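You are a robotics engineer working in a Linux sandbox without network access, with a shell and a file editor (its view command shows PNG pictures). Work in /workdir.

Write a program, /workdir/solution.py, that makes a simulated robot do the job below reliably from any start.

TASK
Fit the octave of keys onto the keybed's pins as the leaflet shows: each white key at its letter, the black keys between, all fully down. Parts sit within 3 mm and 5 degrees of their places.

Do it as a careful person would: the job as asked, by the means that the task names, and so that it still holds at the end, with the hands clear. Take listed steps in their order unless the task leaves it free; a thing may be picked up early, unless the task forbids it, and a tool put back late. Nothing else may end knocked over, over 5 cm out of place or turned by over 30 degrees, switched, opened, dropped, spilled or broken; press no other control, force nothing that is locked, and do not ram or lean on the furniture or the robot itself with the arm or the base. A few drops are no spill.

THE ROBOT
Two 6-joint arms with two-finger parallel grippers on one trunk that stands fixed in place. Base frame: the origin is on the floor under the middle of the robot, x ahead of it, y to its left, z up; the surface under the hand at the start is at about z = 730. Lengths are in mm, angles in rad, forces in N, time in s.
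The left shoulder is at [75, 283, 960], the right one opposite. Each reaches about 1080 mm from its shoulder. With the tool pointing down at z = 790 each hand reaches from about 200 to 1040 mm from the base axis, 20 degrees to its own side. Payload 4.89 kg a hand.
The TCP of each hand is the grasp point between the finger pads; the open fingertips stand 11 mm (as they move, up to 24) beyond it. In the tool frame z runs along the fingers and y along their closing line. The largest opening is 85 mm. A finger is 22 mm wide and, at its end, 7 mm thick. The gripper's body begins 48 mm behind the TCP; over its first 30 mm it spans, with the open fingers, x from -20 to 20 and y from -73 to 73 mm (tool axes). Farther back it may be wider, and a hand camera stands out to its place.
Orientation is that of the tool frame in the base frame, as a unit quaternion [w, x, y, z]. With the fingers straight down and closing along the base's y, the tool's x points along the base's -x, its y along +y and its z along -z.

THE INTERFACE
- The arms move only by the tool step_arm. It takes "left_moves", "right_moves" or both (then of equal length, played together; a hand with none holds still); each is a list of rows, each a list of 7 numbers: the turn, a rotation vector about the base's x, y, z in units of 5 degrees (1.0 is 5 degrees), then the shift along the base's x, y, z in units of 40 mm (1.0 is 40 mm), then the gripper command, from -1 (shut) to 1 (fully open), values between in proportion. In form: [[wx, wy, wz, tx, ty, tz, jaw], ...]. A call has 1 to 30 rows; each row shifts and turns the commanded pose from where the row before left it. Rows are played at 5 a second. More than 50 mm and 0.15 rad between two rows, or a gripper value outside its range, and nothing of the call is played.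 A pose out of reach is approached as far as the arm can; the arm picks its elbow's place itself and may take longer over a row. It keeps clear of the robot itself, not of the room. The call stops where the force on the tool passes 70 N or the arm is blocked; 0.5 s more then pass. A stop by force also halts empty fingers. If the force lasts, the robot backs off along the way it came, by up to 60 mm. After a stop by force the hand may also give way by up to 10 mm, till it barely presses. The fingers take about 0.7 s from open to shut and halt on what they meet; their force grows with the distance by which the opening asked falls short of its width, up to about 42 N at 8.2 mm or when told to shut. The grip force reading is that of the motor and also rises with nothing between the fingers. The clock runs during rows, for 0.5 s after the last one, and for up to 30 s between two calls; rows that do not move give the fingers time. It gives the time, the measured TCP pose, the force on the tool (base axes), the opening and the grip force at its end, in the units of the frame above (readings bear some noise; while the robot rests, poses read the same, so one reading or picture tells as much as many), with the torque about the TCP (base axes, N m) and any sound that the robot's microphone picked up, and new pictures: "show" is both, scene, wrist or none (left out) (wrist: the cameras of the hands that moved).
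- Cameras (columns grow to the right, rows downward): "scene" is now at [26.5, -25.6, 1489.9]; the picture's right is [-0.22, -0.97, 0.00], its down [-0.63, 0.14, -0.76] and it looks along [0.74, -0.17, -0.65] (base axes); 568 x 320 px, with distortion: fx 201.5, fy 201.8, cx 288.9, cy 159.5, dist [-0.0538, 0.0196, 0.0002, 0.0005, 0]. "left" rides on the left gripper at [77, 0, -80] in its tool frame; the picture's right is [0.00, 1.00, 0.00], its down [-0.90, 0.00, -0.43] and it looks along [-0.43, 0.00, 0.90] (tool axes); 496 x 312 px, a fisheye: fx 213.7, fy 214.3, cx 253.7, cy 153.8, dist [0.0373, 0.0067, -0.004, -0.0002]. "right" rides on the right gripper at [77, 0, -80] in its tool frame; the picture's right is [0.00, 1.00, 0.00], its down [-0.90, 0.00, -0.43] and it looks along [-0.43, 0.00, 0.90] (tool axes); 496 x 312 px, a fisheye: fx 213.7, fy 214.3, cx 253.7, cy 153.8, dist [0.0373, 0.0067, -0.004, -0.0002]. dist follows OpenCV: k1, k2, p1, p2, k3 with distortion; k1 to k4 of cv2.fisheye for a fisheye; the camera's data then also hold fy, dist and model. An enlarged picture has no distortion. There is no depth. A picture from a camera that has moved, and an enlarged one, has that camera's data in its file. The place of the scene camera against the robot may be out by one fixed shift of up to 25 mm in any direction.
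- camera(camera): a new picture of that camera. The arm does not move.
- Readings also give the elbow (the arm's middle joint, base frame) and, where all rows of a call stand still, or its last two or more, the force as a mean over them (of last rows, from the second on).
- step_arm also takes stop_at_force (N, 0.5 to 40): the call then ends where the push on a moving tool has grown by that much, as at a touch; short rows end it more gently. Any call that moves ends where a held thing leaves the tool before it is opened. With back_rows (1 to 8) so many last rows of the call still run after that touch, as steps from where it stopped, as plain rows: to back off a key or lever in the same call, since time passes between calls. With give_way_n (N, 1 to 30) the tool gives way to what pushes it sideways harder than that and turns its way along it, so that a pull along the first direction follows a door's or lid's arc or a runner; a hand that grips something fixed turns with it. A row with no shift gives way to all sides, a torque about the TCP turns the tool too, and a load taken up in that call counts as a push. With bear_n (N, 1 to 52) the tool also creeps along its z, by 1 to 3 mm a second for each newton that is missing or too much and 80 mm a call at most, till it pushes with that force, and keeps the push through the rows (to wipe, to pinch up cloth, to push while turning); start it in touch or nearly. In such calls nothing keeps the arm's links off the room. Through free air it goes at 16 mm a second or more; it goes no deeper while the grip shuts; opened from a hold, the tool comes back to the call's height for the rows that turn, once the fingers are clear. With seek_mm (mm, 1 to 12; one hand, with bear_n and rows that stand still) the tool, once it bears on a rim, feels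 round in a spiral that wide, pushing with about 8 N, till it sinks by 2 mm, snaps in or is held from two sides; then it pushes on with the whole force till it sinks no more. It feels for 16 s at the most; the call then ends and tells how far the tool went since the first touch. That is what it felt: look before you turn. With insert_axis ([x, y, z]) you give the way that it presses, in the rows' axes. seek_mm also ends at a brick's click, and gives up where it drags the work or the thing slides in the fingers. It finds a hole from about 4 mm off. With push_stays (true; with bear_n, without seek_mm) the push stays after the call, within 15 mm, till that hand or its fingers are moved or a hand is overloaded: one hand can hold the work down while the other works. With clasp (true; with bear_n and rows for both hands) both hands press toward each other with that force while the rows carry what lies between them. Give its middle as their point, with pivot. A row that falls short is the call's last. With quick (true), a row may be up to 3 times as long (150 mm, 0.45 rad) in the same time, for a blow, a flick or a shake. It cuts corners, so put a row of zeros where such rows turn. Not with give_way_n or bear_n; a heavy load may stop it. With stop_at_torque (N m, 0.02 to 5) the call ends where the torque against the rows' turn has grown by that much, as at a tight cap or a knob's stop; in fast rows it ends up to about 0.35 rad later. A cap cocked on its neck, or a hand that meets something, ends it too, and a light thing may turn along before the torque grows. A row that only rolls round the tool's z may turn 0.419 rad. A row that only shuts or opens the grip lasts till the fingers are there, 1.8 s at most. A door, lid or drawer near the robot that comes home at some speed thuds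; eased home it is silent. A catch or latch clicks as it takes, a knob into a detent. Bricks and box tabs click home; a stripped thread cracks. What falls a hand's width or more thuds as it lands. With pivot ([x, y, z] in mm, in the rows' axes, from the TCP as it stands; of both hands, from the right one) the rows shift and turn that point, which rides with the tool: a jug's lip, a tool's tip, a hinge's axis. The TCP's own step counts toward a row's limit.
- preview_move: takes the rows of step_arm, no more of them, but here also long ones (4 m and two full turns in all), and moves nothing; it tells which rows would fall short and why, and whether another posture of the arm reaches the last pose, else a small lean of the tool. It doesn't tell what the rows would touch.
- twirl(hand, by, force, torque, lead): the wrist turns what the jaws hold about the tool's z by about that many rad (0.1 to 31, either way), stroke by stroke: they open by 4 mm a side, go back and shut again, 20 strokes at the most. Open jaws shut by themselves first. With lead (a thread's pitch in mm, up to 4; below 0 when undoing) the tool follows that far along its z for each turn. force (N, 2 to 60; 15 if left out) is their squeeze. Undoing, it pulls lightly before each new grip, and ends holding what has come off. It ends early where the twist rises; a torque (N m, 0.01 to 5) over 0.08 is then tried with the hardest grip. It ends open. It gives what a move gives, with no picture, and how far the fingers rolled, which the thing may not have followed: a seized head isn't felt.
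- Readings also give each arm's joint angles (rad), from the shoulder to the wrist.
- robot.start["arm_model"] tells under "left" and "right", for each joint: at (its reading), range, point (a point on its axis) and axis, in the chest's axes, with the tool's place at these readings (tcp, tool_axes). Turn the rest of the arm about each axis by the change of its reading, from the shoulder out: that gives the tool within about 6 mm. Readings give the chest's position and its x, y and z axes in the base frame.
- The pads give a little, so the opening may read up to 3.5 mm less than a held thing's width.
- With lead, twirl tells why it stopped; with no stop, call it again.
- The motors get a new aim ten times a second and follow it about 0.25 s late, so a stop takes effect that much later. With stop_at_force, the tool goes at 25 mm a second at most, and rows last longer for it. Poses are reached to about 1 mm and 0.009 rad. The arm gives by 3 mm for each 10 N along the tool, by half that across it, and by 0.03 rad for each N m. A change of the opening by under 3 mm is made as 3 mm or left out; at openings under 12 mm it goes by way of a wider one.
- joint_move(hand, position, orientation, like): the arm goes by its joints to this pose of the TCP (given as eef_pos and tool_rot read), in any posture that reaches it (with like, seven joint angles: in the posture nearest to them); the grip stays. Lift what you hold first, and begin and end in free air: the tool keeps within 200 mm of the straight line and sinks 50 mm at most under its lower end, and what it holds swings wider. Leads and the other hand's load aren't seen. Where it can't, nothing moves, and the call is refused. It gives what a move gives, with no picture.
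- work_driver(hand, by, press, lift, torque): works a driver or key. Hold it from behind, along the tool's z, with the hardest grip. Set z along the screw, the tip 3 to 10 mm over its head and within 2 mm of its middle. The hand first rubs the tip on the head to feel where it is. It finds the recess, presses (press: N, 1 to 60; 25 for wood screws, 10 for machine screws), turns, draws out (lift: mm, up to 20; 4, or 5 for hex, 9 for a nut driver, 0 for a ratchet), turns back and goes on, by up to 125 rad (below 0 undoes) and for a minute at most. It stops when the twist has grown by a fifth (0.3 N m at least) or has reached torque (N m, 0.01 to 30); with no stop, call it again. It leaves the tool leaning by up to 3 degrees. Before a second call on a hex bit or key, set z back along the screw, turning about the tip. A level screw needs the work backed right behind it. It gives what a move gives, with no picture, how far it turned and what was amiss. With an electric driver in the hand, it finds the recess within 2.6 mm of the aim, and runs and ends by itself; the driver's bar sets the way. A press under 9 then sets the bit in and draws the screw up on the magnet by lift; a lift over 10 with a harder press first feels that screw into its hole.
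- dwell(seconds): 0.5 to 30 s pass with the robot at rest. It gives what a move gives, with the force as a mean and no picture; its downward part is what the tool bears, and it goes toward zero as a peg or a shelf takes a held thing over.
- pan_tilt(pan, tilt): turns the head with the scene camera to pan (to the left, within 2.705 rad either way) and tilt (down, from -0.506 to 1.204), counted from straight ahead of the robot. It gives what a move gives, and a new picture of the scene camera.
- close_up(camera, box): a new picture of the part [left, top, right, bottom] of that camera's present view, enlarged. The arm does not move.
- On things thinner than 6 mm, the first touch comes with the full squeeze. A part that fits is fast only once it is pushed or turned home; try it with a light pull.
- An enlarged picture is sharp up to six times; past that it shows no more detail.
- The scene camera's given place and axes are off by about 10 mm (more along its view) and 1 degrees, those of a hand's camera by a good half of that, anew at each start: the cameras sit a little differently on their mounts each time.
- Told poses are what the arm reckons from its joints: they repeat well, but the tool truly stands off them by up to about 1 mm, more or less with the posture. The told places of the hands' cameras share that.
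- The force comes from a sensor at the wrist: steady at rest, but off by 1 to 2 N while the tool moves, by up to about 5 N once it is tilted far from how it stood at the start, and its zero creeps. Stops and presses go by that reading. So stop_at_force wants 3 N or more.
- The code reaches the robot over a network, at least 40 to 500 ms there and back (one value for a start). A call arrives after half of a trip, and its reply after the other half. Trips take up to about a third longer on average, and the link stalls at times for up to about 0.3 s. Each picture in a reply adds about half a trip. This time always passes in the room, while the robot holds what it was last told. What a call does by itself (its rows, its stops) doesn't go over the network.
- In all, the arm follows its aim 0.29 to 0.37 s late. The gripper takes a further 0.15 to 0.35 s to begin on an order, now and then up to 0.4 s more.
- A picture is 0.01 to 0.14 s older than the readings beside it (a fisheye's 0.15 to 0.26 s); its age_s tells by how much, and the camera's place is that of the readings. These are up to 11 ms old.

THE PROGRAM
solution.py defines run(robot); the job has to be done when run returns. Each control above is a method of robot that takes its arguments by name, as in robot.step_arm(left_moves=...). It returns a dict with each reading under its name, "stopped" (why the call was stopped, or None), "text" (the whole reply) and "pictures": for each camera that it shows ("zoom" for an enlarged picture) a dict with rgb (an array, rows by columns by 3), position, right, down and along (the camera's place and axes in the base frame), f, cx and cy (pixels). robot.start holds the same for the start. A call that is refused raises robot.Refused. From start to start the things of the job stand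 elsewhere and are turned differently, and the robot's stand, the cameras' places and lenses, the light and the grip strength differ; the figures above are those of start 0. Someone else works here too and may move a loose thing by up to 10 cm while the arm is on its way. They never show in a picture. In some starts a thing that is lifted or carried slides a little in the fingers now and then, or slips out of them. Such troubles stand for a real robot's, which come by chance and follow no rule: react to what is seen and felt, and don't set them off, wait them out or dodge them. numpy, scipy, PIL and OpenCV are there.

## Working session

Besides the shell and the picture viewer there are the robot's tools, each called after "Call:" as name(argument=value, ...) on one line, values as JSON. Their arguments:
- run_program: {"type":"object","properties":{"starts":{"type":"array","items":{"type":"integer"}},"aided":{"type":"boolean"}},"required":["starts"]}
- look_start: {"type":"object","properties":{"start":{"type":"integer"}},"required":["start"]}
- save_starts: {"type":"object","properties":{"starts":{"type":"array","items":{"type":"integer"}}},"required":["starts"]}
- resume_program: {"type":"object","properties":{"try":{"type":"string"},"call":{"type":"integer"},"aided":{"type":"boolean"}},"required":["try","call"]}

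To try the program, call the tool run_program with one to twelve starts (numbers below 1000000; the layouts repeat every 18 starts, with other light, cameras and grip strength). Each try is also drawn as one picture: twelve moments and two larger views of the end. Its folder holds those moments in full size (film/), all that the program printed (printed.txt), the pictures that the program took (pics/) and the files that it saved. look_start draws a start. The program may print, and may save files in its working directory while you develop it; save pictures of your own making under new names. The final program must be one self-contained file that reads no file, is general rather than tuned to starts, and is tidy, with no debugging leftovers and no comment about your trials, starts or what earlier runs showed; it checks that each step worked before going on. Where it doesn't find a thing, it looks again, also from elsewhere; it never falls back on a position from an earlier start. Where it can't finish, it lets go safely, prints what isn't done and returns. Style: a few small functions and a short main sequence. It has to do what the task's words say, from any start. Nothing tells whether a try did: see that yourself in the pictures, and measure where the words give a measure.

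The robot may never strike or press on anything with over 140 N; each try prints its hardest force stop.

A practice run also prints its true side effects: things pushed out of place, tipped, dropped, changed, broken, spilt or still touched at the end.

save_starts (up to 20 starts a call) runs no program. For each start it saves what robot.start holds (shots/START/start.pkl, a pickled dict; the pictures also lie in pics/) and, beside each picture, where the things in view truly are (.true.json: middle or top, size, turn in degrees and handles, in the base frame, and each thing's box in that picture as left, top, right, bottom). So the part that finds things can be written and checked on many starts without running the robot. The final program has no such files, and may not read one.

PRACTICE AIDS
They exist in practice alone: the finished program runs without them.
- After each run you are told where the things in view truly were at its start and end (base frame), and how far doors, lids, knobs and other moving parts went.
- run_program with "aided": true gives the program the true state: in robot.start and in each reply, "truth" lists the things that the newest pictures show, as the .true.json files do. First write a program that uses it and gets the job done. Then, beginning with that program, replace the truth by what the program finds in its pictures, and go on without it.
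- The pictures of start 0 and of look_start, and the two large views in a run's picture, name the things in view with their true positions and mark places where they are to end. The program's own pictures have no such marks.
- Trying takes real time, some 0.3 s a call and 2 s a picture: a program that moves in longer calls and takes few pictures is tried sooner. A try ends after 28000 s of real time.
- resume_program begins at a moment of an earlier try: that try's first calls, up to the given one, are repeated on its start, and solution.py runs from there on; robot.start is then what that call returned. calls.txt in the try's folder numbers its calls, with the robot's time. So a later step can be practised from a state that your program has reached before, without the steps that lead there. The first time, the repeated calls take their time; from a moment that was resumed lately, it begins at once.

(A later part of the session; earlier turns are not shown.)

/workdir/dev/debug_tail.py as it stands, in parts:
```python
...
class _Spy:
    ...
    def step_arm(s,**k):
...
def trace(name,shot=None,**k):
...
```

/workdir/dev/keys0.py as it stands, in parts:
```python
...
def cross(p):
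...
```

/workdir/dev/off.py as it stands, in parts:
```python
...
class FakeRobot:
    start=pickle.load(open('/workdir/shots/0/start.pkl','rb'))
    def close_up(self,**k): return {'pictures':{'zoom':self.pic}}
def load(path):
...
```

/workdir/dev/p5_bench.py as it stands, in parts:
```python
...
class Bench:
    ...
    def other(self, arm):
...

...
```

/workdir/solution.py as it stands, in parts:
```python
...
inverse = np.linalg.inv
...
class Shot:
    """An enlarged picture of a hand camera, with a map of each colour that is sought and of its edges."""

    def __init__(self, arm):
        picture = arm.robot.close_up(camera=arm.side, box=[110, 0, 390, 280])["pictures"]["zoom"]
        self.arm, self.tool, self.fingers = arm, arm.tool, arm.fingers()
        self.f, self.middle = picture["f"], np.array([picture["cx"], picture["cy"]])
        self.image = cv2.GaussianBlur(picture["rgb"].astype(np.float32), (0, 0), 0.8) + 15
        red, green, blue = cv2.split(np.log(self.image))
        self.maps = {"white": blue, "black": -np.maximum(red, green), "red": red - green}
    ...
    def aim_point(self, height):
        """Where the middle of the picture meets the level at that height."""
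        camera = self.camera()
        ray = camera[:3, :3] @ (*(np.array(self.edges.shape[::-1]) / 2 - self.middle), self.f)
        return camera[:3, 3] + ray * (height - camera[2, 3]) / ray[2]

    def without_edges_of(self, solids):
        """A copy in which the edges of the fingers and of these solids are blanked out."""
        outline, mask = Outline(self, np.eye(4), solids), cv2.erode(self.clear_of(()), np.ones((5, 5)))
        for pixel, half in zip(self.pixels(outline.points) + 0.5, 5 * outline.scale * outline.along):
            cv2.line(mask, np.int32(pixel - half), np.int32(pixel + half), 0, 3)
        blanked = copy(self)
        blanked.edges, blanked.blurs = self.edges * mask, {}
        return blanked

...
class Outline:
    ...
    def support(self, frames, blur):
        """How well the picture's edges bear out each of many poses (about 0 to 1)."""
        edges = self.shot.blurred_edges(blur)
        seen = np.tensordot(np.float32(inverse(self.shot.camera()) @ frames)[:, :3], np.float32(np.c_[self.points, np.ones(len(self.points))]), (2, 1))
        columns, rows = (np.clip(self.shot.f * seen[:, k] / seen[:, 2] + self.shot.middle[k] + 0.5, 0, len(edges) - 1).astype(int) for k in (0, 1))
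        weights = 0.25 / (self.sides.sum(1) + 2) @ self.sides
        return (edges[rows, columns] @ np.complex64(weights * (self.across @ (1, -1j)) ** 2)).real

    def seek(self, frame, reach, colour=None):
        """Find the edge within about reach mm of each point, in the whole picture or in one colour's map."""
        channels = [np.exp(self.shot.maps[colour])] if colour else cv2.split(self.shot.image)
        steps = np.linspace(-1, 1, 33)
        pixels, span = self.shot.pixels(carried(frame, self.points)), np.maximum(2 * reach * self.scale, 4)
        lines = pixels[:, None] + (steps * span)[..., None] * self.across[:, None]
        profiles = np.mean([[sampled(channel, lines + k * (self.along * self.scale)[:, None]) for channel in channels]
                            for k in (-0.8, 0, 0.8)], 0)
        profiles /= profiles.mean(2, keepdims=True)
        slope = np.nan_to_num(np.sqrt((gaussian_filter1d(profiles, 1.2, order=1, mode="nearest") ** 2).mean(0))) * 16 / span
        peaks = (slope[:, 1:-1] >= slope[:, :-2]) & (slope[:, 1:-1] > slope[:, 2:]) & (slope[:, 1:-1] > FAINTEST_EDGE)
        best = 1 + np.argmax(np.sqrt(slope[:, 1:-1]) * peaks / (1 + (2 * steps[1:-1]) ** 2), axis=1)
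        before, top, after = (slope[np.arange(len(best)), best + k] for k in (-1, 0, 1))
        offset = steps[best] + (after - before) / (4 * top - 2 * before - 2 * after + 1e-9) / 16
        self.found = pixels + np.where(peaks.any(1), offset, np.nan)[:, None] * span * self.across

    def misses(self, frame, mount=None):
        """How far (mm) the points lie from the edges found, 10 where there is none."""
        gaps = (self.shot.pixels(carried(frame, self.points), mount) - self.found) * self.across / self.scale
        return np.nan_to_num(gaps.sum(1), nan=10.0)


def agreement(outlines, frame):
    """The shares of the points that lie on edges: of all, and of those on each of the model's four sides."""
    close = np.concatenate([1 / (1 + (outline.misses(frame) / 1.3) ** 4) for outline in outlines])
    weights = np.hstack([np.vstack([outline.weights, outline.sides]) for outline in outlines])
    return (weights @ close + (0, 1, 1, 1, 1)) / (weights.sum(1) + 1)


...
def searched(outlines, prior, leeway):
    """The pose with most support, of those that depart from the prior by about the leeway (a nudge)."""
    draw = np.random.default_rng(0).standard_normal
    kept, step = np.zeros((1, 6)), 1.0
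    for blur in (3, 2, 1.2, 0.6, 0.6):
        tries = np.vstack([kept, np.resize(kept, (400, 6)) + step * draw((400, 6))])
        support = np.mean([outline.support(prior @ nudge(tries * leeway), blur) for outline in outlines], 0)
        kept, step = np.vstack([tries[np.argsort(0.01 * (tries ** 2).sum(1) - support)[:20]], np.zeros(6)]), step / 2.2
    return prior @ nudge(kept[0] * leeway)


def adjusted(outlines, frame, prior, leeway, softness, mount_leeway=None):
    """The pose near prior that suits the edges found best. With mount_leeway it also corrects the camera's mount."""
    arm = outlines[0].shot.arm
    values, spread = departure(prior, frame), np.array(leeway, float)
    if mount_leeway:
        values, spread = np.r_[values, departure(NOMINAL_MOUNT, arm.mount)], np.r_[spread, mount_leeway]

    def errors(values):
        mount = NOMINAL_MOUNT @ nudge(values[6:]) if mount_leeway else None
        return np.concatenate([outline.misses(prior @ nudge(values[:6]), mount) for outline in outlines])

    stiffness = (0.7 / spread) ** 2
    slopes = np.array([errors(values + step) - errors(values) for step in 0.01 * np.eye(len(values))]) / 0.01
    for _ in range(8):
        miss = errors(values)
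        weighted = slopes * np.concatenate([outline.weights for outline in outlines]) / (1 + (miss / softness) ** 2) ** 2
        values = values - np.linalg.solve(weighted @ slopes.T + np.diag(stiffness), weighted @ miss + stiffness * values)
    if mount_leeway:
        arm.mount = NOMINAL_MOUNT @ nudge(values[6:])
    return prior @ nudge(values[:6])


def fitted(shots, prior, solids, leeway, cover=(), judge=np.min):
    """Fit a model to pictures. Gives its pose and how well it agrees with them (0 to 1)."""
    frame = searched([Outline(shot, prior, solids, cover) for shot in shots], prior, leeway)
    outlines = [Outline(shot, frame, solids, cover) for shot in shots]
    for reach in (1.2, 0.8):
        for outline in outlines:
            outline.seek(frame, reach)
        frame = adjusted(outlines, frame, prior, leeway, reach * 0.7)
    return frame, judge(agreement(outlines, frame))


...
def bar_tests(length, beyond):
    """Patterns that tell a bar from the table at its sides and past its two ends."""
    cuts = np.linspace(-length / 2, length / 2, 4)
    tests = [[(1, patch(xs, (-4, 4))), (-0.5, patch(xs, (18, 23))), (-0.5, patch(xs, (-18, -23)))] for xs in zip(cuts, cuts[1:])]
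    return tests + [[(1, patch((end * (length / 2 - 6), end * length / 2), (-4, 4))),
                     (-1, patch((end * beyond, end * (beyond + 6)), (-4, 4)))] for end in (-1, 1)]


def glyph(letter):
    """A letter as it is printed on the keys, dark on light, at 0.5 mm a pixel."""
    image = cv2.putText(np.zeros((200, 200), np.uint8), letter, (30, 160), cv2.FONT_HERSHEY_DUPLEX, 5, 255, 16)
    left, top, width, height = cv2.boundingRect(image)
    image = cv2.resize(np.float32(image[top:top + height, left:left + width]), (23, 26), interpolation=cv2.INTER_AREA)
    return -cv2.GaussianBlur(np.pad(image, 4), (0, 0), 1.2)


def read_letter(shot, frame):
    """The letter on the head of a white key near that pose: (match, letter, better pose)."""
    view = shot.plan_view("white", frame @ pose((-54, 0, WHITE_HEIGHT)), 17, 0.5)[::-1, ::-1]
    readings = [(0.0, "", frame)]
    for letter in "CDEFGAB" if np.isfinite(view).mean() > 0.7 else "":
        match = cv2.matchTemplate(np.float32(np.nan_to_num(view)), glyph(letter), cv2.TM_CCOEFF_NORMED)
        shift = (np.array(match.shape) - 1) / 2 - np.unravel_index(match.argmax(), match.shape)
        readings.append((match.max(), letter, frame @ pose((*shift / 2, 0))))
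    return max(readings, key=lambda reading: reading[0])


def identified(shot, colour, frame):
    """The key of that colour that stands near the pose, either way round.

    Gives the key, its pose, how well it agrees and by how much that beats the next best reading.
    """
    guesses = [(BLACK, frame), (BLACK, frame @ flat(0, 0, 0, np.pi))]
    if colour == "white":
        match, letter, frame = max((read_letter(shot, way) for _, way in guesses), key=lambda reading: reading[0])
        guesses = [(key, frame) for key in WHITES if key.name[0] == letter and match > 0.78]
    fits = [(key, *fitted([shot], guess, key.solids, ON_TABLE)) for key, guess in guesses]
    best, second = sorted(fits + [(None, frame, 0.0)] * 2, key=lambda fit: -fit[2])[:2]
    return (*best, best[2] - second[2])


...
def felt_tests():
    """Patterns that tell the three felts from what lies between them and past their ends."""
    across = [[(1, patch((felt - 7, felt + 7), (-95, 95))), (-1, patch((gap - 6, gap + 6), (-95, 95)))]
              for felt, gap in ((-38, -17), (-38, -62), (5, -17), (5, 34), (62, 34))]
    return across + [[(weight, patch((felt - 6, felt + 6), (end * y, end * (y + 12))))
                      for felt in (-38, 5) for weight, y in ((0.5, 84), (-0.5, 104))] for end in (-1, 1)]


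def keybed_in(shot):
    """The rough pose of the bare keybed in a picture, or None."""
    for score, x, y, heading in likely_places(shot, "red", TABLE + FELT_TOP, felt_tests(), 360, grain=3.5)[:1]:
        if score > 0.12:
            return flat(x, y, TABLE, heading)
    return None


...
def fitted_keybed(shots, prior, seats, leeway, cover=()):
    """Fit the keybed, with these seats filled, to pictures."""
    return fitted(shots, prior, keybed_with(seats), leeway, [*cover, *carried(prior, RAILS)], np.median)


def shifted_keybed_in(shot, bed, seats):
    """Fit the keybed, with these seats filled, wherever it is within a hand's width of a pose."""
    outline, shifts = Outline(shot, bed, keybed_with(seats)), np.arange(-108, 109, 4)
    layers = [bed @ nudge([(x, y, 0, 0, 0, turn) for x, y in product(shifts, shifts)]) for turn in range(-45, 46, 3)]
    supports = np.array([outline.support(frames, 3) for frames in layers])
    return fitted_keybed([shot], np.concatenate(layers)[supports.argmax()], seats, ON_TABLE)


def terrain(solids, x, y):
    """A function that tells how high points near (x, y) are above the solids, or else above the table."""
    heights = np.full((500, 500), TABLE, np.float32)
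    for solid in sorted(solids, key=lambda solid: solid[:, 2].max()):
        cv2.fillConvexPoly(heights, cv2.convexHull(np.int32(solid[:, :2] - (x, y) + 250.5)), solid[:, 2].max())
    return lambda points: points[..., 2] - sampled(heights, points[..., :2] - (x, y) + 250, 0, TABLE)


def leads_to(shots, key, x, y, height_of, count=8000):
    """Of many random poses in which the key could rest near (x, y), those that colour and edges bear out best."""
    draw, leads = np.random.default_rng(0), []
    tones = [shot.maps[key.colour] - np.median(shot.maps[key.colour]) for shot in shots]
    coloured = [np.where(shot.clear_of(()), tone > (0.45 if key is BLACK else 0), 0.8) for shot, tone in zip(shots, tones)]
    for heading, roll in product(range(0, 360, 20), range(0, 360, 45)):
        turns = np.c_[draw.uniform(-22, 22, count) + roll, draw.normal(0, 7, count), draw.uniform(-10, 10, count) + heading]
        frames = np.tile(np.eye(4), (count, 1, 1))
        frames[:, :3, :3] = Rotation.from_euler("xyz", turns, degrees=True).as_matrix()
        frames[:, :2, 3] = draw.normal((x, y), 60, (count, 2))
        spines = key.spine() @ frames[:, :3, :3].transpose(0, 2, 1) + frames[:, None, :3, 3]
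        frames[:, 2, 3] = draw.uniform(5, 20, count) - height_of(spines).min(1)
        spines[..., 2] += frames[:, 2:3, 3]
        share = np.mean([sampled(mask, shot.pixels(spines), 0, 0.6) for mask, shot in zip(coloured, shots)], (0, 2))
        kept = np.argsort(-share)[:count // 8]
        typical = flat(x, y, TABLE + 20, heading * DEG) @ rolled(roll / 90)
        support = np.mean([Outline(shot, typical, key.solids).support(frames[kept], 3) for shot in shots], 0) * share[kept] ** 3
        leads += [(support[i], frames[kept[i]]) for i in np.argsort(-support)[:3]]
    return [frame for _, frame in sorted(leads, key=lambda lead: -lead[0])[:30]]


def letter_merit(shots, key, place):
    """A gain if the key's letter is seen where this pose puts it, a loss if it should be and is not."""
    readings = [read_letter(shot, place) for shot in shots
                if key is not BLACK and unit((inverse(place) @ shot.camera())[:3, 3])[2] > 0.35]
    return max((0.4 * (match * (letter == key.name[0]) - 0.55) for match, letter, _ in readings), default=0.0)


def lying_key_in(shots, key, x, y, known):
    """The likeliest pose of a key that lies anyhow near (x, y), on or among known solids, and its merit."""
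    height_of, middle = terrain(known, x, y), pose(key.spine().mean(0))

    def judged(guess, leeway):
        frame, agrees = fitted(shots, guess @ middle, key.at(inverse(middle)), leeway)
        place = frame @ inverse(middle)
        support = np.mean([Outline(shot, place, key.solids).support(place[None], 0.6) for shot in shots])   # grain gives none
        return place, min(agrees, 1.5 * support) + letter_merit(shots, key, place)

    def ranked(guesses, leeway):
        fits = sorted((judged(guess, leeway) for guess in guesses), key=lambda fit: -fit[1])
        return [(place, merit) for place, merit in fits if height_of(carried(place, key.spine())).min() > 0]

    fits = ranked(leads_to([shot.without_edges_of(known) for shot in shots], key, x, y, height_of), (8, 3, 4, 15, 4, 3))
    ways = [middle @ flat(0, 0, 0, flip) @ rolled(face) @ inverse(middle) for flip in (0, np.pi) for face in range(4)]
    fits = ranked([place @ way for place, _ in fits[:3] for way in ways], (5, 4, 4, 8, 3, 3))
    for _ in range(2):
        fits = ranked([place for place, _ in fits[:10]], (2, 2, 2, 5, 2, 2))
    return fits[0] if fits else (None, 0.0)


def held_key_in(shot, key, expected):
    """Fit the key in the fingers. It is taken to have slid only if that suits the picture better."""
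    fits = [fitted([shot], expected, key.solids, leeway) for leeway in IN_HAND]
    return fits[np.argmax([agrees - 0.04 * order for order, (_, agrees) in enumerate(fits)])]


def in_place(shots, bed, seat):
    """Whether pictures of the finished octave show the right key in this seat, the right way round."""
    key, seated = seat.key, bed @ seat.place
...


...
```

```bash
cd /workdir; cat > dev/p1_geo.py <<'E'
"""Fit an octave of piano keys onto the keybed's pins, in the leaflet's order.

The hand cameras find the keybed and the keys by fitting models of them to the edges in their pictures. Each key is
gripped from above, measured in the fingers, lowered onto its pins and pressed down. After a setback the hands are
freed, the keybed and the key are sought anew, and the work goes on. The main sequence is at the end of the file.

Lengths are in mm and poses are 4 x 4 matrices. The frames of the keybed and of a key have their origin in the middle
of the underside, x toward the back (the tails) and y toward the bass. A solid is an array of a convex body's corners.
"""
from collections import Counter
from copy import copy
from dataclasses import dataclass
from itertools import combinations, product

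import cv2
import numpy as np
from numpy.linalg import inv as inverse, norm
from scipy.ndimage import gaussian_filter, gaussian_filter1d, map_coordinates, maximum_filter
from scipy.spatial import ConvexHull
from scipy.spatial.transform import Rotation

DEG = np.pi / 180
TABLE = 730.0
BACK_OF_BENCH = 1030.0  # the leaflet stands beyond this x
FREE_ROW = 530.0        # keys are put down and handed over at this x, in front of the keybed
FELT_TOP = 19.0         # above the table; a key that is fully down rests there
WHITE_HEIGHT = 20.0
CARRY = 65.0            # underside of a carried key above the table: clear of fitted black keys
FINGERTIP = 24.0        # beyond the TCP, with the fingers nearly shut
ENOUGH_ROOM = 2.5       # between the fingers and their surroundings
FAINTEST_EDGE = 0.012   # relative change of brightness per pixel
RETRIES = 7             # for each key

# Leeways of a fit: along x, y and z in mm, and about them in degrees.
ON_TABLE = (3, 3, 0.7, 0.1, 0.1, 2.5)
ON_PINS = (1, 1, 2.5, 0.5, 1.5, 0.7)
STAYING = (2, 2, 0.5, 0.1, 0.1, 0.7)
IN_HAND = [(0.7, 0.5, 0.7, 0.2, 0.4, 0.4),  # as gripped
           (3, 0.5, 1, 0.2, 0.7, 0.4),      # slid a little
           (10, 0.5, 3, 0.2, 6, 0.4)]       # slid far


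class Setback(Exception):
    """A step did not work as meant and has to be begun again."""


# ---------------------------------------------------------------- poses

def pose(shift=(0, 0, 0), turn=(0, 0, 0)):
    matrix = np.eye(4)
    matrix[:3, :3], matrix[:3, 3] = Rotation.from_rotvec(turn).as_matrix(), shift
    return matrix


def flat(x, y, z, heading=0.0):
    return pose((x, y, z), (0, 0, heading))


def pointing_down(tilt=0.0):
    """Tool axes with the camera toward -x and the fingers leaning toward +x by tilt."""
    return pose(turn=(0, np.pi - tilt, 0))


def above(frame, height):
    return pose((0, 0, height)) @ frame


def rolled(quarters):
    return pose(turn=(quarters * np.pi / 2, 0, 0))


def carried(frame, points):
    return np.asarray(points) @ frame[:3, :3].T + frame[:3, 3]


def fingertips(tool):
    return carried(tool, (0, 0, FINGERTIP))


def turn_of(frame):
    return Rotation.from_matrix(frame[:3, :3]).as_rotvec()


def heading_of(frame):
    return np.arctan2(-frame[0, 1], frame[1, 1])


def forward(heading):
    """The heading or its opposite, whichever points away from the robot."""
    return (heading + np.pi / 2) % np.pi - np.pi / 2


def nudge(values):
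    """Small poses from three shifts (mm) and three turns (degrees) each."""
    values = np.asarray(values, float)
    frames = np.tile(np.eye(4), values.shape[:-1] + (1, 1))
    frames[..., :3, :3], frames[..., :3, 3] = Rotation.from_rotvec(values[..., 3:] * DEG).as_matrix(), values[..., :3]
    return frames


def departure(frame, other):
    """The nudge that leads from one pose to the other."""
    change = inverse(frame) @ other
    return np.r_[change[:3, 3], turn_of(change) / DEG]


def close_to(frame, other):
    return (abs(departure(frame, other)) < 2.5).all()


def apart(frame, other):
    return norm((frame - other)[:2, 3])


def unit(vectors):
    return vectors / np.maximum(norm(vectors, axis=-1, keepdims=True), 1e-9)


# ---------------------------------------------------------------- the parts

def box(xs, ys, zs=(0,)):
    return np.array(list(product(xs, ys, zs)), float)


def planes_of(solid):
    return np.unique(ConvexHull(solid).equations.round(5), axis=0)


@dataclass(eq=False)
class Key:
    """A kind of key: its solids, and how far the fingertips go under its top to grip it."""
    name: str
    colour: str
    solids: list
    grip_depth: float

    def at(self, place):
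        return [carried(place, solid) for solid in self.solids]

    def spine(self):
        """Points along the middle of the key."""
        length, _, height = np.vstack(self.solids).max(0)
        return np.linspace((-0.9 * length, 0, height / 2), (0.9 * length, 0, height / 2), 9)


@dataclass(eq=False)
class Seat:
    """A key's place, as a pose in the keybed's frame."""
    name: str
    key: Key
    place: np.ndarray


PIN_ROWS = (-38, 5, 62)
PLATE = box((-88.5, 87), (-106.6, 106.6), (0, 7))
BACK_RAIL = box((77.7, 86), (-103.5, 103.5), (7, 31))
RAILS = [box((x - 10.8, x + 10.8), (-103.5, 103.5), (7, 17)) for x in PIN_ROWS] + [BACK_RAIL]
FELTS = [box((x - 7.55, x + 7.55), (-99.55, 99.55), (FELT_TOP - 1.2, FELT_TOP)) for x in PIN_ROWS]
PINS = [box((x - 2, x + 2), (-85, 85), (FELT_TOP, FELT_TOP + 13)) for x in PIN_ROWS]

HEAD = box((-70, -20), (-11.15, 11.15), (0, WHITE_HEIGHT))
TAILS = {"C": (-2.4, 11.15), "D": (-7.35, 7.35), "E": (-11.15, 2.4), "F": (-2.4, 11.15),
         "G": (-4.9, 7.35), "A": (-7.35, 4.9), "B": (-11.15, 2.4), "C (high)": (-11.15, 11.15)}
WHITES = [Key(name, "white", [HEAD, box((-21, 70), sides, (0, WHITE_HEIGHT))], 7.5) for name, sides in TAILS.items()]
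BLACK = Key("black", "black", [np.vstack([box((-43.5, 43.5), (-5.6, 5.6), (0, 20)),
                                          box((-36.5, 43.5), (-4.6, 4.6), (31.5,))])], 10.0)

# The leaflet's order: the white keys from the bass up, then the two and the three black keys.
SEATS = [Seat(key.name, key, pose((7, 82.25 - 23.5 * i, FELT_TOP))) for i, key in enumerate(WHITES)]
SEATS += [Seat(note + " sharp", BLACK, pose((33.5, y, FELT_TOP)))
          for note, y in zip("CDFGA", (72.95, 44.55, 2.55, -23.5, -49.55))]
E
cat > dev/p2_arm.py <<'E'


# ---------------------------------------------------------------- arms

NOMINAL_MOUNT = flat(77.2, 0, -80, np.pi / 2) @ pose(turn=(-25.5 * DEG, 0, 0))  # a hand camera in its tool's frame


class Arm:
    """One arm. It keeps track of its commanded pose (aim), since rows are steps from that."""

    def __init__(self, robot, side):
        self.robot, self.side = robot, side
        self.sign = 1 if side == "left" else -1
        self.base = np.array([60.0, 420.0 * self.sign, 960.0])
        self.mount = NOMINAL_MOUNT
        self.opening, self.grip = 85.0, None
        self.read(robot.start)
        self.aim = self.tool

    def read(self, reply):
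        w, x, y, z = reply[self.side + "_tool_rot"]
        self.tool = pose(reply[self.side + "_eef_pos"], Rotation.from_quat((x, y, z, w)).as_rotvec())
        self.gap = reply[self.side + "_finger_gap"]

    def posture(self, tool):
        """The arm's heading, the span from shoulder to wrist and the last joint's angle at a pose."""
        wrist = carried(tool, (0, 0, -242)) - self.base
        heading = np.arctan2(wrist[1], wrist[0]) + self.sign * np.arcsin(134 / np.hypot(*wrist[:2]))
        across = np.array([-np.sin(heading), np.cos(heading), 0])
        link = unit(np.cross(tool[:3, 2], across))
        roll = np.arctan2(link @ tool[:3, 1], -link @ tool[:3, 0])
        return heading, norm(np.cross(wrist - 100 * link, across)), -roll

    def reaches(self, tool):
        _, span, roll = self.posture(tool)
        return span < 800 and abs(roll) < 2.95

    def pulled_in(self, tool):
        """The pose, drawn level toward the shoulder as far as it takes to reach it."""
        inward = pose(unit((self.base - tool[:3, 3]) * (1, 1, 0)))
        while self.posture(tool)[1] > 812:
            tool = inward @ tool
        return tool

    def path(self, start, goal):
        """Poses along a straight line, a row apart, turning the way round that the last joint allows."""
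        (heading, _, roll), (new_heading, _, new_roll) = self.posture(start), self.posture(goal)
        swing = new_heading + new_roll - heading - roll
        rest = turn_of(pose(turn=(0, 0, -swing)) @ goal @ inverse(start))
        shift = goal[:3, 3] - start[:3, 3]
        count = int(max(norm(shift) / 35, (abs(swing) + norm(rest)) / 0.13)) + 1
        for part in np.arange(1, count + 1) / count:
            tool = pose(turn=(0, 0, swing * part)) @ pose(turn=rest * part) @ start
            tool[:3, 3] = start[:3, 3] + shift * part
            yield self.pulled_in(tool)

    def play(self, aims, touch):
        """Step through the aims in one call and check that the arm followed. Tells whether a touch ended it."""
        rows = np.array([[*turn_of(b @ inverse(a)) / (5 * DEG), *(b - a)[:3, 3] / 40, self.opening / 42.5 - 1]
                         for a, b in zip([self.aim, *aims], aims)])
        options = {"stop_at_force": touch} if touch else {}
        reply = self.robot.step_arm(**{self.side + "_moves": rows.tolist()}, **options)
        self.read(reply)
        self.aim = self.tool if reply["stopped"] else aims[-1]
        if reply["stopped"] and not (touch and "force" in reply["stopped"]):
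            raise Setback(reply["stopped"])
        if norm((self.tool - self.aim)[:3, 3]) > 6:
            self.aim = self.aim if norm(reply[self.side + "_ft_force"]) > 8 else self.tool
            raise Setback("the arm fell short")
        return bool(reply["stopped"])

    def move(self, *goals, opening=None, still=2, touch=None):
        """Go through the poses and rest for some rows. With touch (N), tells whether a touch ended it."""
        self.opening = self.opening if opening is None else opening
        aims = [self.aim]
        for goal in goals:
            aims += self.path(aims[-1], goal)
        aims += [aims[-1]] * still
        if any(self.play(aims[first:first + 30], touch) for first in range(1, len(aims), 30)):
            return True
        drift = self.tool - self.aim  # the readings keep the aim from straying over many calls
        turn = pose(turn=0.3 * turn_of(self.tool @ inverse(self.aim))) @ self.aim
        self.aim = pose(self.aim[:3, 3] + 0.3 * drift[:3, 3], turn_of(turn))
        return False

    def travel(self, goal, **options):
        """Go to a pose at a height that clears the work, rising first if need be."""
        rise = TABLE + CARRY + FINGERTIP - self.aim[2, 3]
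        self.move(*([above(self.aim, rise)] if rise > 1 else []), goal, **options)

    def let_go(self):
        """Open the fingers a little and draw them back."""
        self.grip = None
        self.move(opening=min(max(self.gap + 8, self.opening), 85), still=6)
        self.move(self.aim @ pose((0, 0, -25)), still=0)

    def park(self):
        home = flat(520, 430 * self.sign, TABLE + 230) @ pointing_down()
        if norm((self.aim - home)[:3, 3]) > 20:
            self.travel(home, still=0)

    def fingers(self):
        """Solids round the two fingers and the gripper's body, in the base frame."""
        half, tip = self.gap / 2, FINGERTIP - 13 * (self.gap / 85) ** 3
        solids = [np.vstack([box((-12, 12), (side * half, side * (half + 9)), (tip - 38, tip + 1)),
                             box((-20, 20), (side * min(half, 20), side * 73), (-48,))]) for side in (-1, 1)]
        return [carried(self.tool, solid) for solid in solids + [box((-20, 20), (-73, 73), (-48, -70))]]
E
cat > dev/p3_vis.py <<'E'


# ---------------------------------------------------------------- pictures

def sampled(image, pixels, order=1, outside=np.nan):
    return map_coordinates(image, (pixels[..., 1], pixels[..., 0]), order=order, cval=outside)


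class Shot:
    """An enlarged picture of a hand camera, with a map of each colour that is sought and of its edges."""

    def __init__(self, arm):
        picture = arm.robot.close_up(camera=arm.side, box=[110, 0, 390, 280])["pictures"]["zoom"]
        self.arm, self.tool, self.fingers = arm, arm.tool, arm.fingers()
        self.f, self.middle = picture["f"], np.array([picture["cx"], picture["cy"]])
        self.image = cv2.GaussianBlur(picture["rgb"].astype(np.float32), (0, 0), 0.8) + 15
        red, green, blue = cv2.split(np.log(self.image))
        self.maps = {"white": blue, "black": -np.maximum(red, green), "red": red - green}
        down, right = np.gradient(self.image, axis=(0, 1)) / cv2.GaussianBlur(self.image, (0, 0), 5)
        squares = ((right + 1j * down) ** 2).mean(2)
        self.edges = squares / (abs(squares) + (2 * FAINTEST_EDGE) ** 2)  # the gradient's direction, doubled
        self.blurs = {}

    def camera(self, mount=None):
        return self.tool @ (self.arm.mount if mount is None else mount)

    def eye_in(self, frame):
        return (inverse(frame) @ self.camera())[:3, 3]

    def pixels(self, points, mount=None):
        seen = carried(inverse(self.camera(mount)), points)
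        return self.f * seen[..., :2] / np.maximum(seen[..., 2:], 5) + self.middle

    def unhidden(self):
        """A mask of the pixels that the fingers leave free."""
        mask = np.ones(self.edges.shape, np.float32)
        for solid in self.fingers:
            cv2.fillConvexPoly(mask, cv2.convexHull(np.int32(self.pixels(solid) * 8)), 0, shift=3)
        return mask

    def shows(self, points):
        return sampled(self.unhidden(), self.pixels(points)) > 0.5

    def plan_view(self, colour, frame, half, grain):
        """A colour's map on the xy plane of a frame (rows along x), NaN where it is hidden or out of view."""
        steps = np.arange(-half, half + grain / 2, grain)
        points = np.stack(np.meshgrid(steps, steps, [0.0], indexing="ij"), -1)[:, :, 0]
        return sampled(np.where(self.unhidden(), self.maps[colour], np.nan), self.pixels(carried(frame, points)))

    def aim_point(self, height):
        """Where the middle of the picture meets the level at that height."""
        camera = self.camera()
        ray = camera[:3, :3] @ (*(np.array(self.edges.shape[::-1]) / 2 - self.middle), self.f)
        return camera[:3, 3] + ray * (height - camera[2, 3]) / ray[2]

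    def without_edges_of(self, solids):
        """A copy in which the edges of the fingers and of these solids are blanked out."""
        outline, mask = Outline(self, np.eye(4), solids), cv2.erode(self.unhidden(), np.ones((5, 5)))
        for pixel, half in zip(self.pixels(outline.points) + 0.5, 5 * outline.scale * outline.along):
            cv2.line(mask, np.int32(pixel - half), np.int32(pixel + half), 0, 3)
        blanked = copy(self)
        blanked.edges, blanked.blurs = self.edges * mask, {}
        return blanked

    def blurred_edges(self, blur):
        if blur not in self.blurs:
            self.blurs[blur] = np.pad(gaussian_filter(self.edges, blur)[1:-1, 1:-1] * max(1, blur / 1.5), 1)
        return self.blurs[blur]


# ---------------------------------------------------------------- fitting models to edges

def pierces(planes, eye, points, margin):
    """Whether the lines from the eye to the points meet a solid that is grown by the margin."""
    start, end = (places @ planes[:, :3].T + planes[:, 3] - margin for places in (eye, points))
    crossing = start / np.where(start == end, 1e-9, start - end)
    entry, leaving = np.where(start > 0, crossing, 0).max(1), np.where(end > 0, crossing, 1).min(1)
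    return (entry <= leaving) & ~((start > 0) & (end > 0)).any(1)


def edges_of(solid, eye):
    """Points on the edges of a solid that face the eye: rows of place, direction and outward normal."""
    planes = planes_of(solid)
    touching = abs(solid @ planes[:, :3].T + planes[:, 3]) < 0.01
    rows = [np.zeros((0, 9))]
    for i, j in combinations(range(len(solid)), 2):
        normals, edge = planes[touching[i] & touching[j], :3], solid[j] - solid[i]
        length = norm(edge)
        if len(normals) != 2 or length < 6:
            continue
        points = solid[i] + np.linspace(2 / length, 1 - 2 / length, int(3 + length / 9))[:, None] * edge
        widths = unit(eye - points) @ normals.T * np.ptp(solid @ normals[::-1].T, axis=0)  # of the two faces, as seen
        crease = (widths.min(1) > 1) & (normals[0] @ normals[1] < 0.9)
        shown = points[(widths.max(1) > 0) & ((widths.min(1) <= 0) | crease)]
        rows.append(np.c_[shown, np.tile(np.r_[unit(edge), normals.sum(0)], (len(shown), 1))])
    return np.vstack(rows)


class Outline:
    """The edges of a model (solids) that one picture shows, if the model is near a given pose, behind some cover."""

    def __init__(self, shot, frame, solids, cover=()):
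        eye = shot.eye_in(frame)
        parts = [edges_of(solid, eye) for solid in solids]
        rows, owner = np.vstack(parts), np.repeat(np.arange(len(parts)), [len(part) for part in parts])
        shown = shot.shows(carried(frame, rows[:, :3]))
        for number, solid in enumerate([*solids, *(carried(inverse(frame), solid) for solid in cover)]):
            shown &= (owner == number) | ~pierces(planes_of(solid), eye, rows[:, :3], 0.7)
        points, directions, outward = np.split(rows[shown], 3, axis=1)
        self.shot, self.points, self.found = shot, points, None
        self.scale = shot.f / norm(points - eye, axis=1)[:, None]  # pixels per mm
        self.along = unit(shot.pixels(carried(frame, points + directions)) - shot.pixels(carried(frame, points)))
        self.across = self.along[:, ::-1] * (1, -1)
        self.weights = np.interp(outward @ frame[2, :3], (-0.7, 0, 0.5), (0.4, 0.6, 1))  # low edges lie in shadow
        x, y, lengthwise = outward[:, 0], outward[:, 1], abs(directions[:, 0]) > 0.9
        self.sides = (np.array([x * ~lengthwise, -x * ~lengthwise, y * lengthwise, -y * lengthwise]) > 0.5) * self.weights

    def support(self, frames, blur):
        """How well the picture's edges bear out each of many poses (about 0 to 1)."""
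        shot, edges = self.shot, self.shot.blurred_edges(blur)
        points = np.float32(np.c_[self.points, np.ones(len(self.points))])
        seen = np.tensordot(np.float32(inverse(shot.camera()) @ frames)[:, :3], points, (2, 1))
        columns, rows = (np.clip(shot.f * seen[:, k] / seen[:, 2] + shot.middle[k] + 0.5, 0, len(edges) - 1).astype(int)
                         for k in (0, 1))
        weights = 0.25 / (self.sides.sum(1) + 2) @ self.sides
        return (edges[rows, columns] @ np.complex64(weights * (self.across @ (1, -1j)) ** 2)).real

    def seek(self, frame, reach, colour=None):
        """Find the edge within about reach mm of each point, in the whole picture or in one colour's map."""
        channels = [np.exp(self.shot.maps[colour])] if colour else cv2.split(self.shot.image)
        steps = np.linspace(-1, 1, 33)
        pixels, span = self.shot.pixels(carried(frame, self.points)), np.maximum(2 * reach * self.scale, 4)
        lines = pixels[:, None] + (steps * span)[..., None] * self.across[:, None]
        profiles = np.mean([[sampled(channel, lines + k * (self.along * self.scale)[:, None]) for channel in channels]
                            for k in (-0.8, 0, 0.8)], 0)
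        slopes = gaussian_filter1d(profiles / profiles.mean(2, keepdims=True), 1.2, order=1, mode="nearest")
        slope = np.nan_to_num(np.sqrt((slopes ** 2).mean(0))) * 16 / span
        inner = slope[:, 1:-1]
        peaks = (inner >= slope[:, :-2]) & (inner > slope[:, 2:]) & (inner > FAINTEST_EDGE)
        best = 1 + np.argmax(np.sqrt(inner) * peaks / (1 + (2 * steps[1:-1]) ** 2), axis=1)
        before, top, after = (slope[np.arange(len(best)), best + k] for k in (-1, 0, 1))
        offset = steps[best] + (after - before) / (4 * top - 2 * before - 2 * after + 1e-9) / 16
        self.found = pixels + np.where(peaks.any(1), offset, np.nan)[:, None] * span * self.across

    def misses(self, frame, mount=None):
        """How far (mm) the points lie from the edges found, 10 where there is none."""
        gaps = (self.shot.pixels(carried(frame, self.points), mount) - self.found) * self.across / self.scale
        return np.nan_to_num(gaps.sum(1), nan=10.0)


def agreement(outlines, frame):
    """The shares of the points that lie on edges: of all, and of those on each of the model's four sides."""
    close = np.concatenate([1 / (1 + (outline.misses(frame) / 1.3) ** 4) for outline in outlines])
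    weights = np.hstack([np.vstack([outline.weights, outline.sides]) for outline in outlines])
    return (weights @ close + (0, 1, 1, 1, 1)) / (weights.sum(1) + 1)


def searched(outlines, prior, leeway):
    """The pose with most support, of those that depart from the prior by about the leeway (a nudge)."""
    draw = np.random.default_rng(0).standard_normal
    kept, step = np.zeros((1, 6)), 1.0
    for blur in (3, 2, 1.2, 0.6, 0.6):
        tries = np.vstack([kept, np.resize(kept, (400, 6)) + step * draw((400, 6))])
        support = np.mean([outline.support(prior @ nudge(tries * leeway), blur) for outline in outlines], 0)
        kept = np.vstack([tries[np.argsort(0.01 * (tries ** 2).sum(1) - support)[:20]], np.zeros(6)])
        step /= 2.2
    return prior @ nudge(kept[0] * leeway)


def adjusted(outlines, frame, prior, leeway, softness, mount_leeway=None):
    """The pose near prior that suits the edges found best. With mount_leeway it also corrects the camera's mount."""
    arm = outlines[0].shot.arm
    values, spread = departure(prior, frame), np.array(leeway, float)
    if mount_leeway:
        values, spread = np.r_[values, departure(NOMINAL_MOUNT, arm.mount)], np.r_[spread, mount_leeway]

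    def errors(values):
        mount = NOMINAL_MOUNT @ nudge(values[6:]) if mount_leeway else None
        return np.concatenate([outline.misses(prior @ nudge(values[:6]), mount) for outline in outlines])

    stiffness, weights = (0.7 / spread) ** 2, np.concatenate([outline.weights for outline in outlines])
    slopes = np.array([errors(values + step) - errors(values) for step in 0.01 * np.eye(len(values))]) / 0.01
    for _ in range(8):
        miss = errors(values)
        pulls = slopes * weights / (1 + (miss / softness) ** 2) ** 2
        values = values - np.linalg.solve(pulls @ slopes.T + np.diag(stiffness), pulls @ miss + stiffness * values)
    if mount_leeway:
        arm.mount = NOMINAL_MOUNT @ nudge(values[6:])
    return prior @ nudge(values[:6])


def fitted(shots, prior, solids, leeway, cover=(), judge=np.min):
    """Fit a model to pictures. Gives its pose and how well it agrees with them (0 to 1)."""
    frame = searched([Outline(shot, prior, solids, cover) for shot in shots], prior, leeway)
    outlines = [Outline(shot, frame, solids, cover) for shot in shots]
    for reach in (1.2, 0.8):
        for outline in outlines:
            outline.seek(frame, reach)
        frame = adjusted(outlines, frame, prior, leeway, reach * 0.7)
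    return frame, judge(agreement(outlines, frame))


# ---------------------------------------------------------------- spotting things by their colour

def kernel_of(pattern, grain, half, heading):
    """A pattern of weighted rectangles (weight, box) as a kernel, turned to the heading. Each sums to its weight."""
    size = 2 * int(half / grain) + 1
    kernel = np.zeros((size, size), np.float32)
    for weight, rectangle in pattern:
        corners = carried(flat(0, 0, 0, heading), rectangle)[:, 1::-1] / grain + size // 2
        patch = np.zeros((size, size), np.uint8)
        cv2.fillConvexPoly(patch, cv2.convexHull(np.int32(corners * 16)), 255, cv2.LINE_AA, 4)
        kernel += patch * np.float32(weight / patch.sum())
    return kernel


def likely_places(shot, colour, height, patterns, turn, grain=2.5, half=250):
    """Places (score, x, y, heading up to turn) where the weakest of several patterns scores most, best first."""
    x, y, _ = shot.aim_point(height)
    view = shot.plan_view(colour, flat(x, y, height), half, grain)
    seen, view = np.isfinite(view), np.float32(np.nan_to_num(view - np.nanmedian(view)))
    radius = max(norm(rectangle[:, :2], axis=1).max() for pattern in patterns for _, rectangle in pattern) + grain

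    def response(pattern, heading):
        return cv2.filter2D(view, -1, kernel_of(pattern, grain, radius, heading), borderType=cv2.BORDER_CONSTANT)

    headings = np.arange(0, turn, 4) * DEG
    scores = np.array([np.min([response(pattern, heading) for pattern in patterns], 0) for heading in headings])
    score = scores.max(0) * seen
    peaks = np.argwhere((score == maximum_filter(score, int(20 / grain) | 1)) & (score > 0))
    return sorted(((score[r, c], x + r * grain - half, y + c * grain - half, headings[scores[:, r, c].argmax()])
                   for r, c in peaks), reverse=True)


def bar_patterns(length, beyond):
    """Patterns that tell a bar from the table at its sides and past its two ends."""
    cuts = np.linspace(-length / 2, length / 2, 4)
    sides = [[(1, box(xs, (-4, 4))), (-0.5, box(xs, (18, 23))), (-0.5, box(xs, (-18, -23)))]
             for xs in zip(cuts, cuts[1:])]
    ends = [[(1, box((end * (length / 2 - 6), end * length / 2), (-4, 4))),
             (-1, box((end * beyond, end * (beyond + 6)), (-4, 4)))] for end in (-1, 1)]
    return sides + ends


def felt_patterns():
    """Patterns that tell the three felts from what lies between them and past their ends."""
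    sides = [[(1, box((felt - 7, felt + 7), (-95, 95))), (-1, box((gap - 6, gap + 6), (-95, 95)))]
             for felt, gap in ((-38, -17), (-38, -62), (5, -17), (5, 34), (62, 34))]
    ends = [[(weight, box((felt - 6, felt + 6), (end * y, end * (y + 12))))
             for felt in PIN_ROWS[:2] for weight, y in ((0.5, 84), (-0.5, 104))] for end in (-1, 1)]
    return sides + ends
E
cat > dev/p4_find.py <<'E'


# ---------------------------------------------------------------- finding the keybed

def keybed_in(shot):
    """The rough pose of the bare keybed in a picture, or None."""
    for score, x, y, heading in likely_places(shot, "red", TABLE + FELT_TOP, felt_patterns(), 360, grain=3.5)[:1]:
        if score > 0.12:
            return flat(x, y, TABLE, heading)
    return None


def keybed_with(seats):
    return [PLATE, *FELTS] + [solid for seat in seats for solid in seat.key.at(seat.place)]


def fitted_keybed(shots, prior, seats, leeway, cover=()):
    """Fit the keybed, with these seats filled, to pictures."""
    return fitted(shots, prior, keybed_with(seats), leeway, [*cover, *carried(prior, RAILS)], np.median)


def shifted_keybed_in(shot, bed, seats):
    """Fit the keybed, with these seats filled, wherever it is within a hand's width of a pose."""
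    outline, shifts = Outline(shot, bed, keybed_with(seats)), np.arange(-108, 109, 4)
    layers = [bed @ nudge([(x, y, 0, 0, 0, turn) for x, y in product(shifts, shifts)]) for turn in range(-45, 46, 3)]
    supports = np.array([outline.support(frames, 3) for frames in layers])
    return fitted_keybed([shot], np.concatenate(layers)[supports.argmax()], seats, ON_TABLE)


# ---------------------------------------------------------------- finding keys

def glyph(letter):
    """A letter as it is printed on the keys, dark on light, at 0.5 mm a pixel."""
    image = cv2.putText(np.zeros((200, 200), np.uint8), letter, (30, 160), cv2.FONT_HERSHEY_DUPLEX, 5, 255, 16)
    left, top, width, height = cv2.boundingRect(image)
    image = cv2.resize(np.float32(image[top:top + height, left:left + width]), (23, 26), interpolation=cv2.INTER_AREA)
    return -cv2.GaussianBlur(np.pad(image, 4), (0, 0), 1.2)


def read_letter(shot, frame):
    """The letter on the head of a white key near that pose: (match, letter, better pose)."""
    view = shot.plan_view("white", frame @ pose((-54, 0, WHITE_HEIGHT)), 17, 0.5)[::-1, ::-1]
    readings = [(0.0, "", frame)]
    for letter in "CDEFGAB" if np.isfinite(view).mean() > 0.7 else "":
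        match = cv2.matchTemplate(np.float32(np.nan_to_num(view)), glyph(letter), cv2.TM_CCOEFF_NORMED)
        shift = (np.array(match.shape) - 1) / 2 - np.unravel_index(match.argmax(), match.shape)
        readings.append((match.max(), letter, frame @ pose((*shift / 2, 0))))
    return max(readings, key=lambda reading: reading[0])


def letter_merit(shots, key, place):
    """A gain if the key's letter is seen where this pose puts it, a loss if it should be and is not."""
    readings = [read_letter(shot, place) for shot in shots if key is not BLACK and unit(shot.eye_in(place))[2] > 0.35]
    return max((0.4 * (match * (letter == key.name[0]) - 0.55) for match, letter, _ in readings), default=0.0)


def identified(shot, colour, frame):
    """The key of that colour that stands near the pose, either way round.

    Gives the key, its pose, how well it agrees and by how much that beats the next best reading.
    """
    guesses = [(BLACK, frame), (BLACK, frame @ flat(0, 0, 0, np.pi))]
    if colour == "white":
        match, letter, frame = max((read_letter(shot, way) for _, way in guesses), key=lambda reading: reading[0])
        guesses = [(key, frame) for key in WHITES if key.name[0] == letter and match > 0.78]
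    fits = [(key, *fitted([shot], guess, key.solids, ON_TABLE)) for key, guess in guesses]
    best, second = sorted(fits + [(None, frame, 0.0)] * 2, key=lambda fit: -fit[2])[:2]
    return (*best, best[2] - second[2])


def certainty_of(shot, key, place, agrees, lead):
    """1 if a sighting leaves no doubt of the key and of its way round, else less."""
    whole = shot.shows(carried(place, np.vstack(key.solids))).all()
    side_on = abs(unit(shot.eye_in(place))[1]) > 0.2  # shows a black key's sloping front
    clear = side_on and agrees > 0.8 if key is BLACK else agrees > 0.7
    return 1.0 if whole and clear and lead > 0.2 else 0.9 * agrees


def standing_keys_in(shot):
    """The keys that seem to stand on the table in a picture: (key, pose, certainty)."""
    for colour, height, least, bar in (("white", WHITE_HEIGHT, 0.1, (136, 73)), ("black", 16, 0.4, (80, 56))):
        for score, x, y, heading in likely_places(shot, colour, TABLE + height, bar_patterns(*bar), 180)[:10]:
            if score > least:
                key, place, agrees, lead = identified(shot, colour, flat(x, y, TABLE, heading))
                if agrees > 0.5:
                    yield key, place, certainty_of(shot, key, place, agrees, lead)


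def terrain(solids, x, y):
    """A function that tells how high points near (x, y) are above the solids, or else above the table."""
    heights = np.full((500, 500), TABLE, np.float32)
    for solid in sorted(solids, key=lambda solid: solid[:, 2].max()):
        cv2.fillConvexPoly(heights, cv2.convexHull(np.int32(solid[:, :2] - (x, y) + 250.5)), solid[:, 2].max())
    return lambda points: points[..., 2] - sampled(heights, points[..., :2] - (x, y) + 250, 0, TABLE)


def leads_to(shots, key, x, y, height_of, count=8000):
    """Of many random poses in which the key could rest near (x, y), those that colour and edges bear out best."""
    draw, leads, least = np.random.default_rng(0), [], 0.45 if key is BLACK else 0
    tones = [shot.maps[key.colour] - np.median(shot.maps[key.colour]) for shot in shots]
    masks = [np.where(shot.unhidden(), tone > least, 0.8) for shot, tone in zip(shots, tones)]
    for heading, roll in product(range(0, 360, 20), range(0, 360, 45)):
        turns = np.c_[draw.uniform(-22, 22, count), draw.normal(0, 7, count), draw.uniform(-10, 10, count)]
        frames = np.tile(np.eye(4), (count, 1, 1))
        frames[:, :3, :3] = Rotation.from_euler("xyz", turns + (roll, 0, heading), degrees=True).as_matrix()
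        frames[:, :2, 3] = draw.normal((x, y), 60, (count, 2))
        spines = key.spine() @ frames[:, :3, :3].transpose(0, 2, 1) + frames[:, None, :3, 3]
        frames[:, 2, 3] = draw.uniform(5, 20, count) - height_of(spines).min(1)
        spines[..., 2] += frames[:, 2:3, 3]
        share = np.mean([sampled(mask, shot.pixels(spines), 0, 0.6) for mask, shot in zip(masks, shots)], (0, 2))
        kept = np.argsort(-share)[:count // 8]
        typical = flat(x, y, TABLE + 20, heading * DEG) @ rolled(roll / 90)
        support = np.mean([Outline(shot, typical, key.solids).support(frames[kept], 3) for shot in shots], 0)
        merit = support * share[kept] ** 3
        leads += [(merit[i], frames[kept[i]]) for i in np.argsort(-merit)[:3]]
    return [frame for _, frame in sorted(leads, key=lambda lead: -lead[0])[:30]]


def lying_key_in(shots, key, x, y, known):
    """The likeliest pose of a key that lies anyhow near (x, y), on or among known solids, and its merit."""
    height_of, middle = terrain(known, x, y), pose(key.spine().mean(0))

    def judged(guess, leeway):
        frame, agrees = fitted(shots, guess @ middle, key.at(inverse(middle)), leeway)
        place = frame @ inverse(middle)
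        support = np.mean([Outline(shot, place, key.solids).support(place[None], 0.6) for shot in shots])
        return place, min(agrees, 1.5 * support) + letter_merit(shots, key, place)

    def ranked(guesses, leeway):
        fits = sorted((judged(guess, leeway) for guess in guesses), key=lambda fit: -fit[1])
        return [(place, merit) for place, merit in fits if height_of(carried(place, key.spine())).min() > 0]

    leads = leads_to([shot.without_edges_of(known) for shot in shots], key, x, y, height_of)
    ways = [middle @ flat(0, 0, 0, flip) @ rolled(face) @ inverse(middle) for flip in (0, np.pi) for face in range(4)]
    fits = ranked(leads, (8, 3, 4, 15, 4, 3))
    fits = ranked([place @ way for place, _ in fits[:3] for way in ways], (5, 4, 4, 8, 3, 3))
    for _ in range(2):
        fits = ranked([place for place, _ in fits[:10]], (2, 2, 2, 5, 2, 2))
    return fits[0] if fits else (None, 0.0)


def held_key_in(shot, key, expected):
    """Fit the key in the fingers. It is taken to have slid only if that suits the picture better."""
    fits = [fitted([shot], expected, key.solids, leeway) for leeway in IN_HAND]
    return fits[np.argmax([agrees - 0.04 * order for order, (_, agrees) in enumerate(fits)])]


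def in_place(shots, bed, seat):
    """Whether pictures of the finished octave show the right key in this seat, the right way round."""
    key, seated = seat.key, bed @ seat.place
    cover = [solid for other in SEATS if other is not seat for solid in other.key.at(bed @ other.place)]
    place, agrees = fitted(shots, seated, key.solids, ON_PINS, cover, np.mean)
    trace("check", seat=seat.name, off=departure(seated, place), agrees=agrees, letter=letter_merit(shots, key, seated))
    if key is BLACK:
        _, backward = fitted(shots, seated @ flat(0, 0, 0, np.pi), key.solids, ON_PINS, cover, np.mean)
        right_way = agrees > backward - 0.04
    else:
        right_way = letter_merit(shots, key, seated) > 0
    return close_to(seated, place) and agrees > 0.7 and right_way
E
grep -n "wrapped\|spare\|step=" dev/old/ctx5/p*.py
```

```text
dev/old/ctx5/p1_geo.py:75:def wrapped(angle):
dev/old/ctx5/p2_arm.py:36:    def reaches(self, tool, spare=1.0):
dev/old/ctx5/p2_arm.py:38:        return span < 812 - 12 * spare and abs(roll) < 3.03 - 0.08 * spare
dev/old/ctx5/p2_arm.py:59:    def move(self, *goals, opening=None, step=35.0, still=2, touch=None):
dev/old/ctx5/p5_bench.py:126:                note_standing(bench, bench.look(*place[:2, 3], 220, wrapped(2 * (heading_of(place) + turn)) / 2, 20))
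dev/old/ctx5/p6_job.py:210:        aim = seated @ pose((-0.5, -0.3 if white else 0, 0))   # spares the back rail and the neighbour
dev/old/ctx5/p6_job.py:257:    shots = [bench.look(x, y, 200, wrapped(2 * (heading_of(bench.bed) + turn * DEG)) / 2) for turn in (-45, 45)]
```

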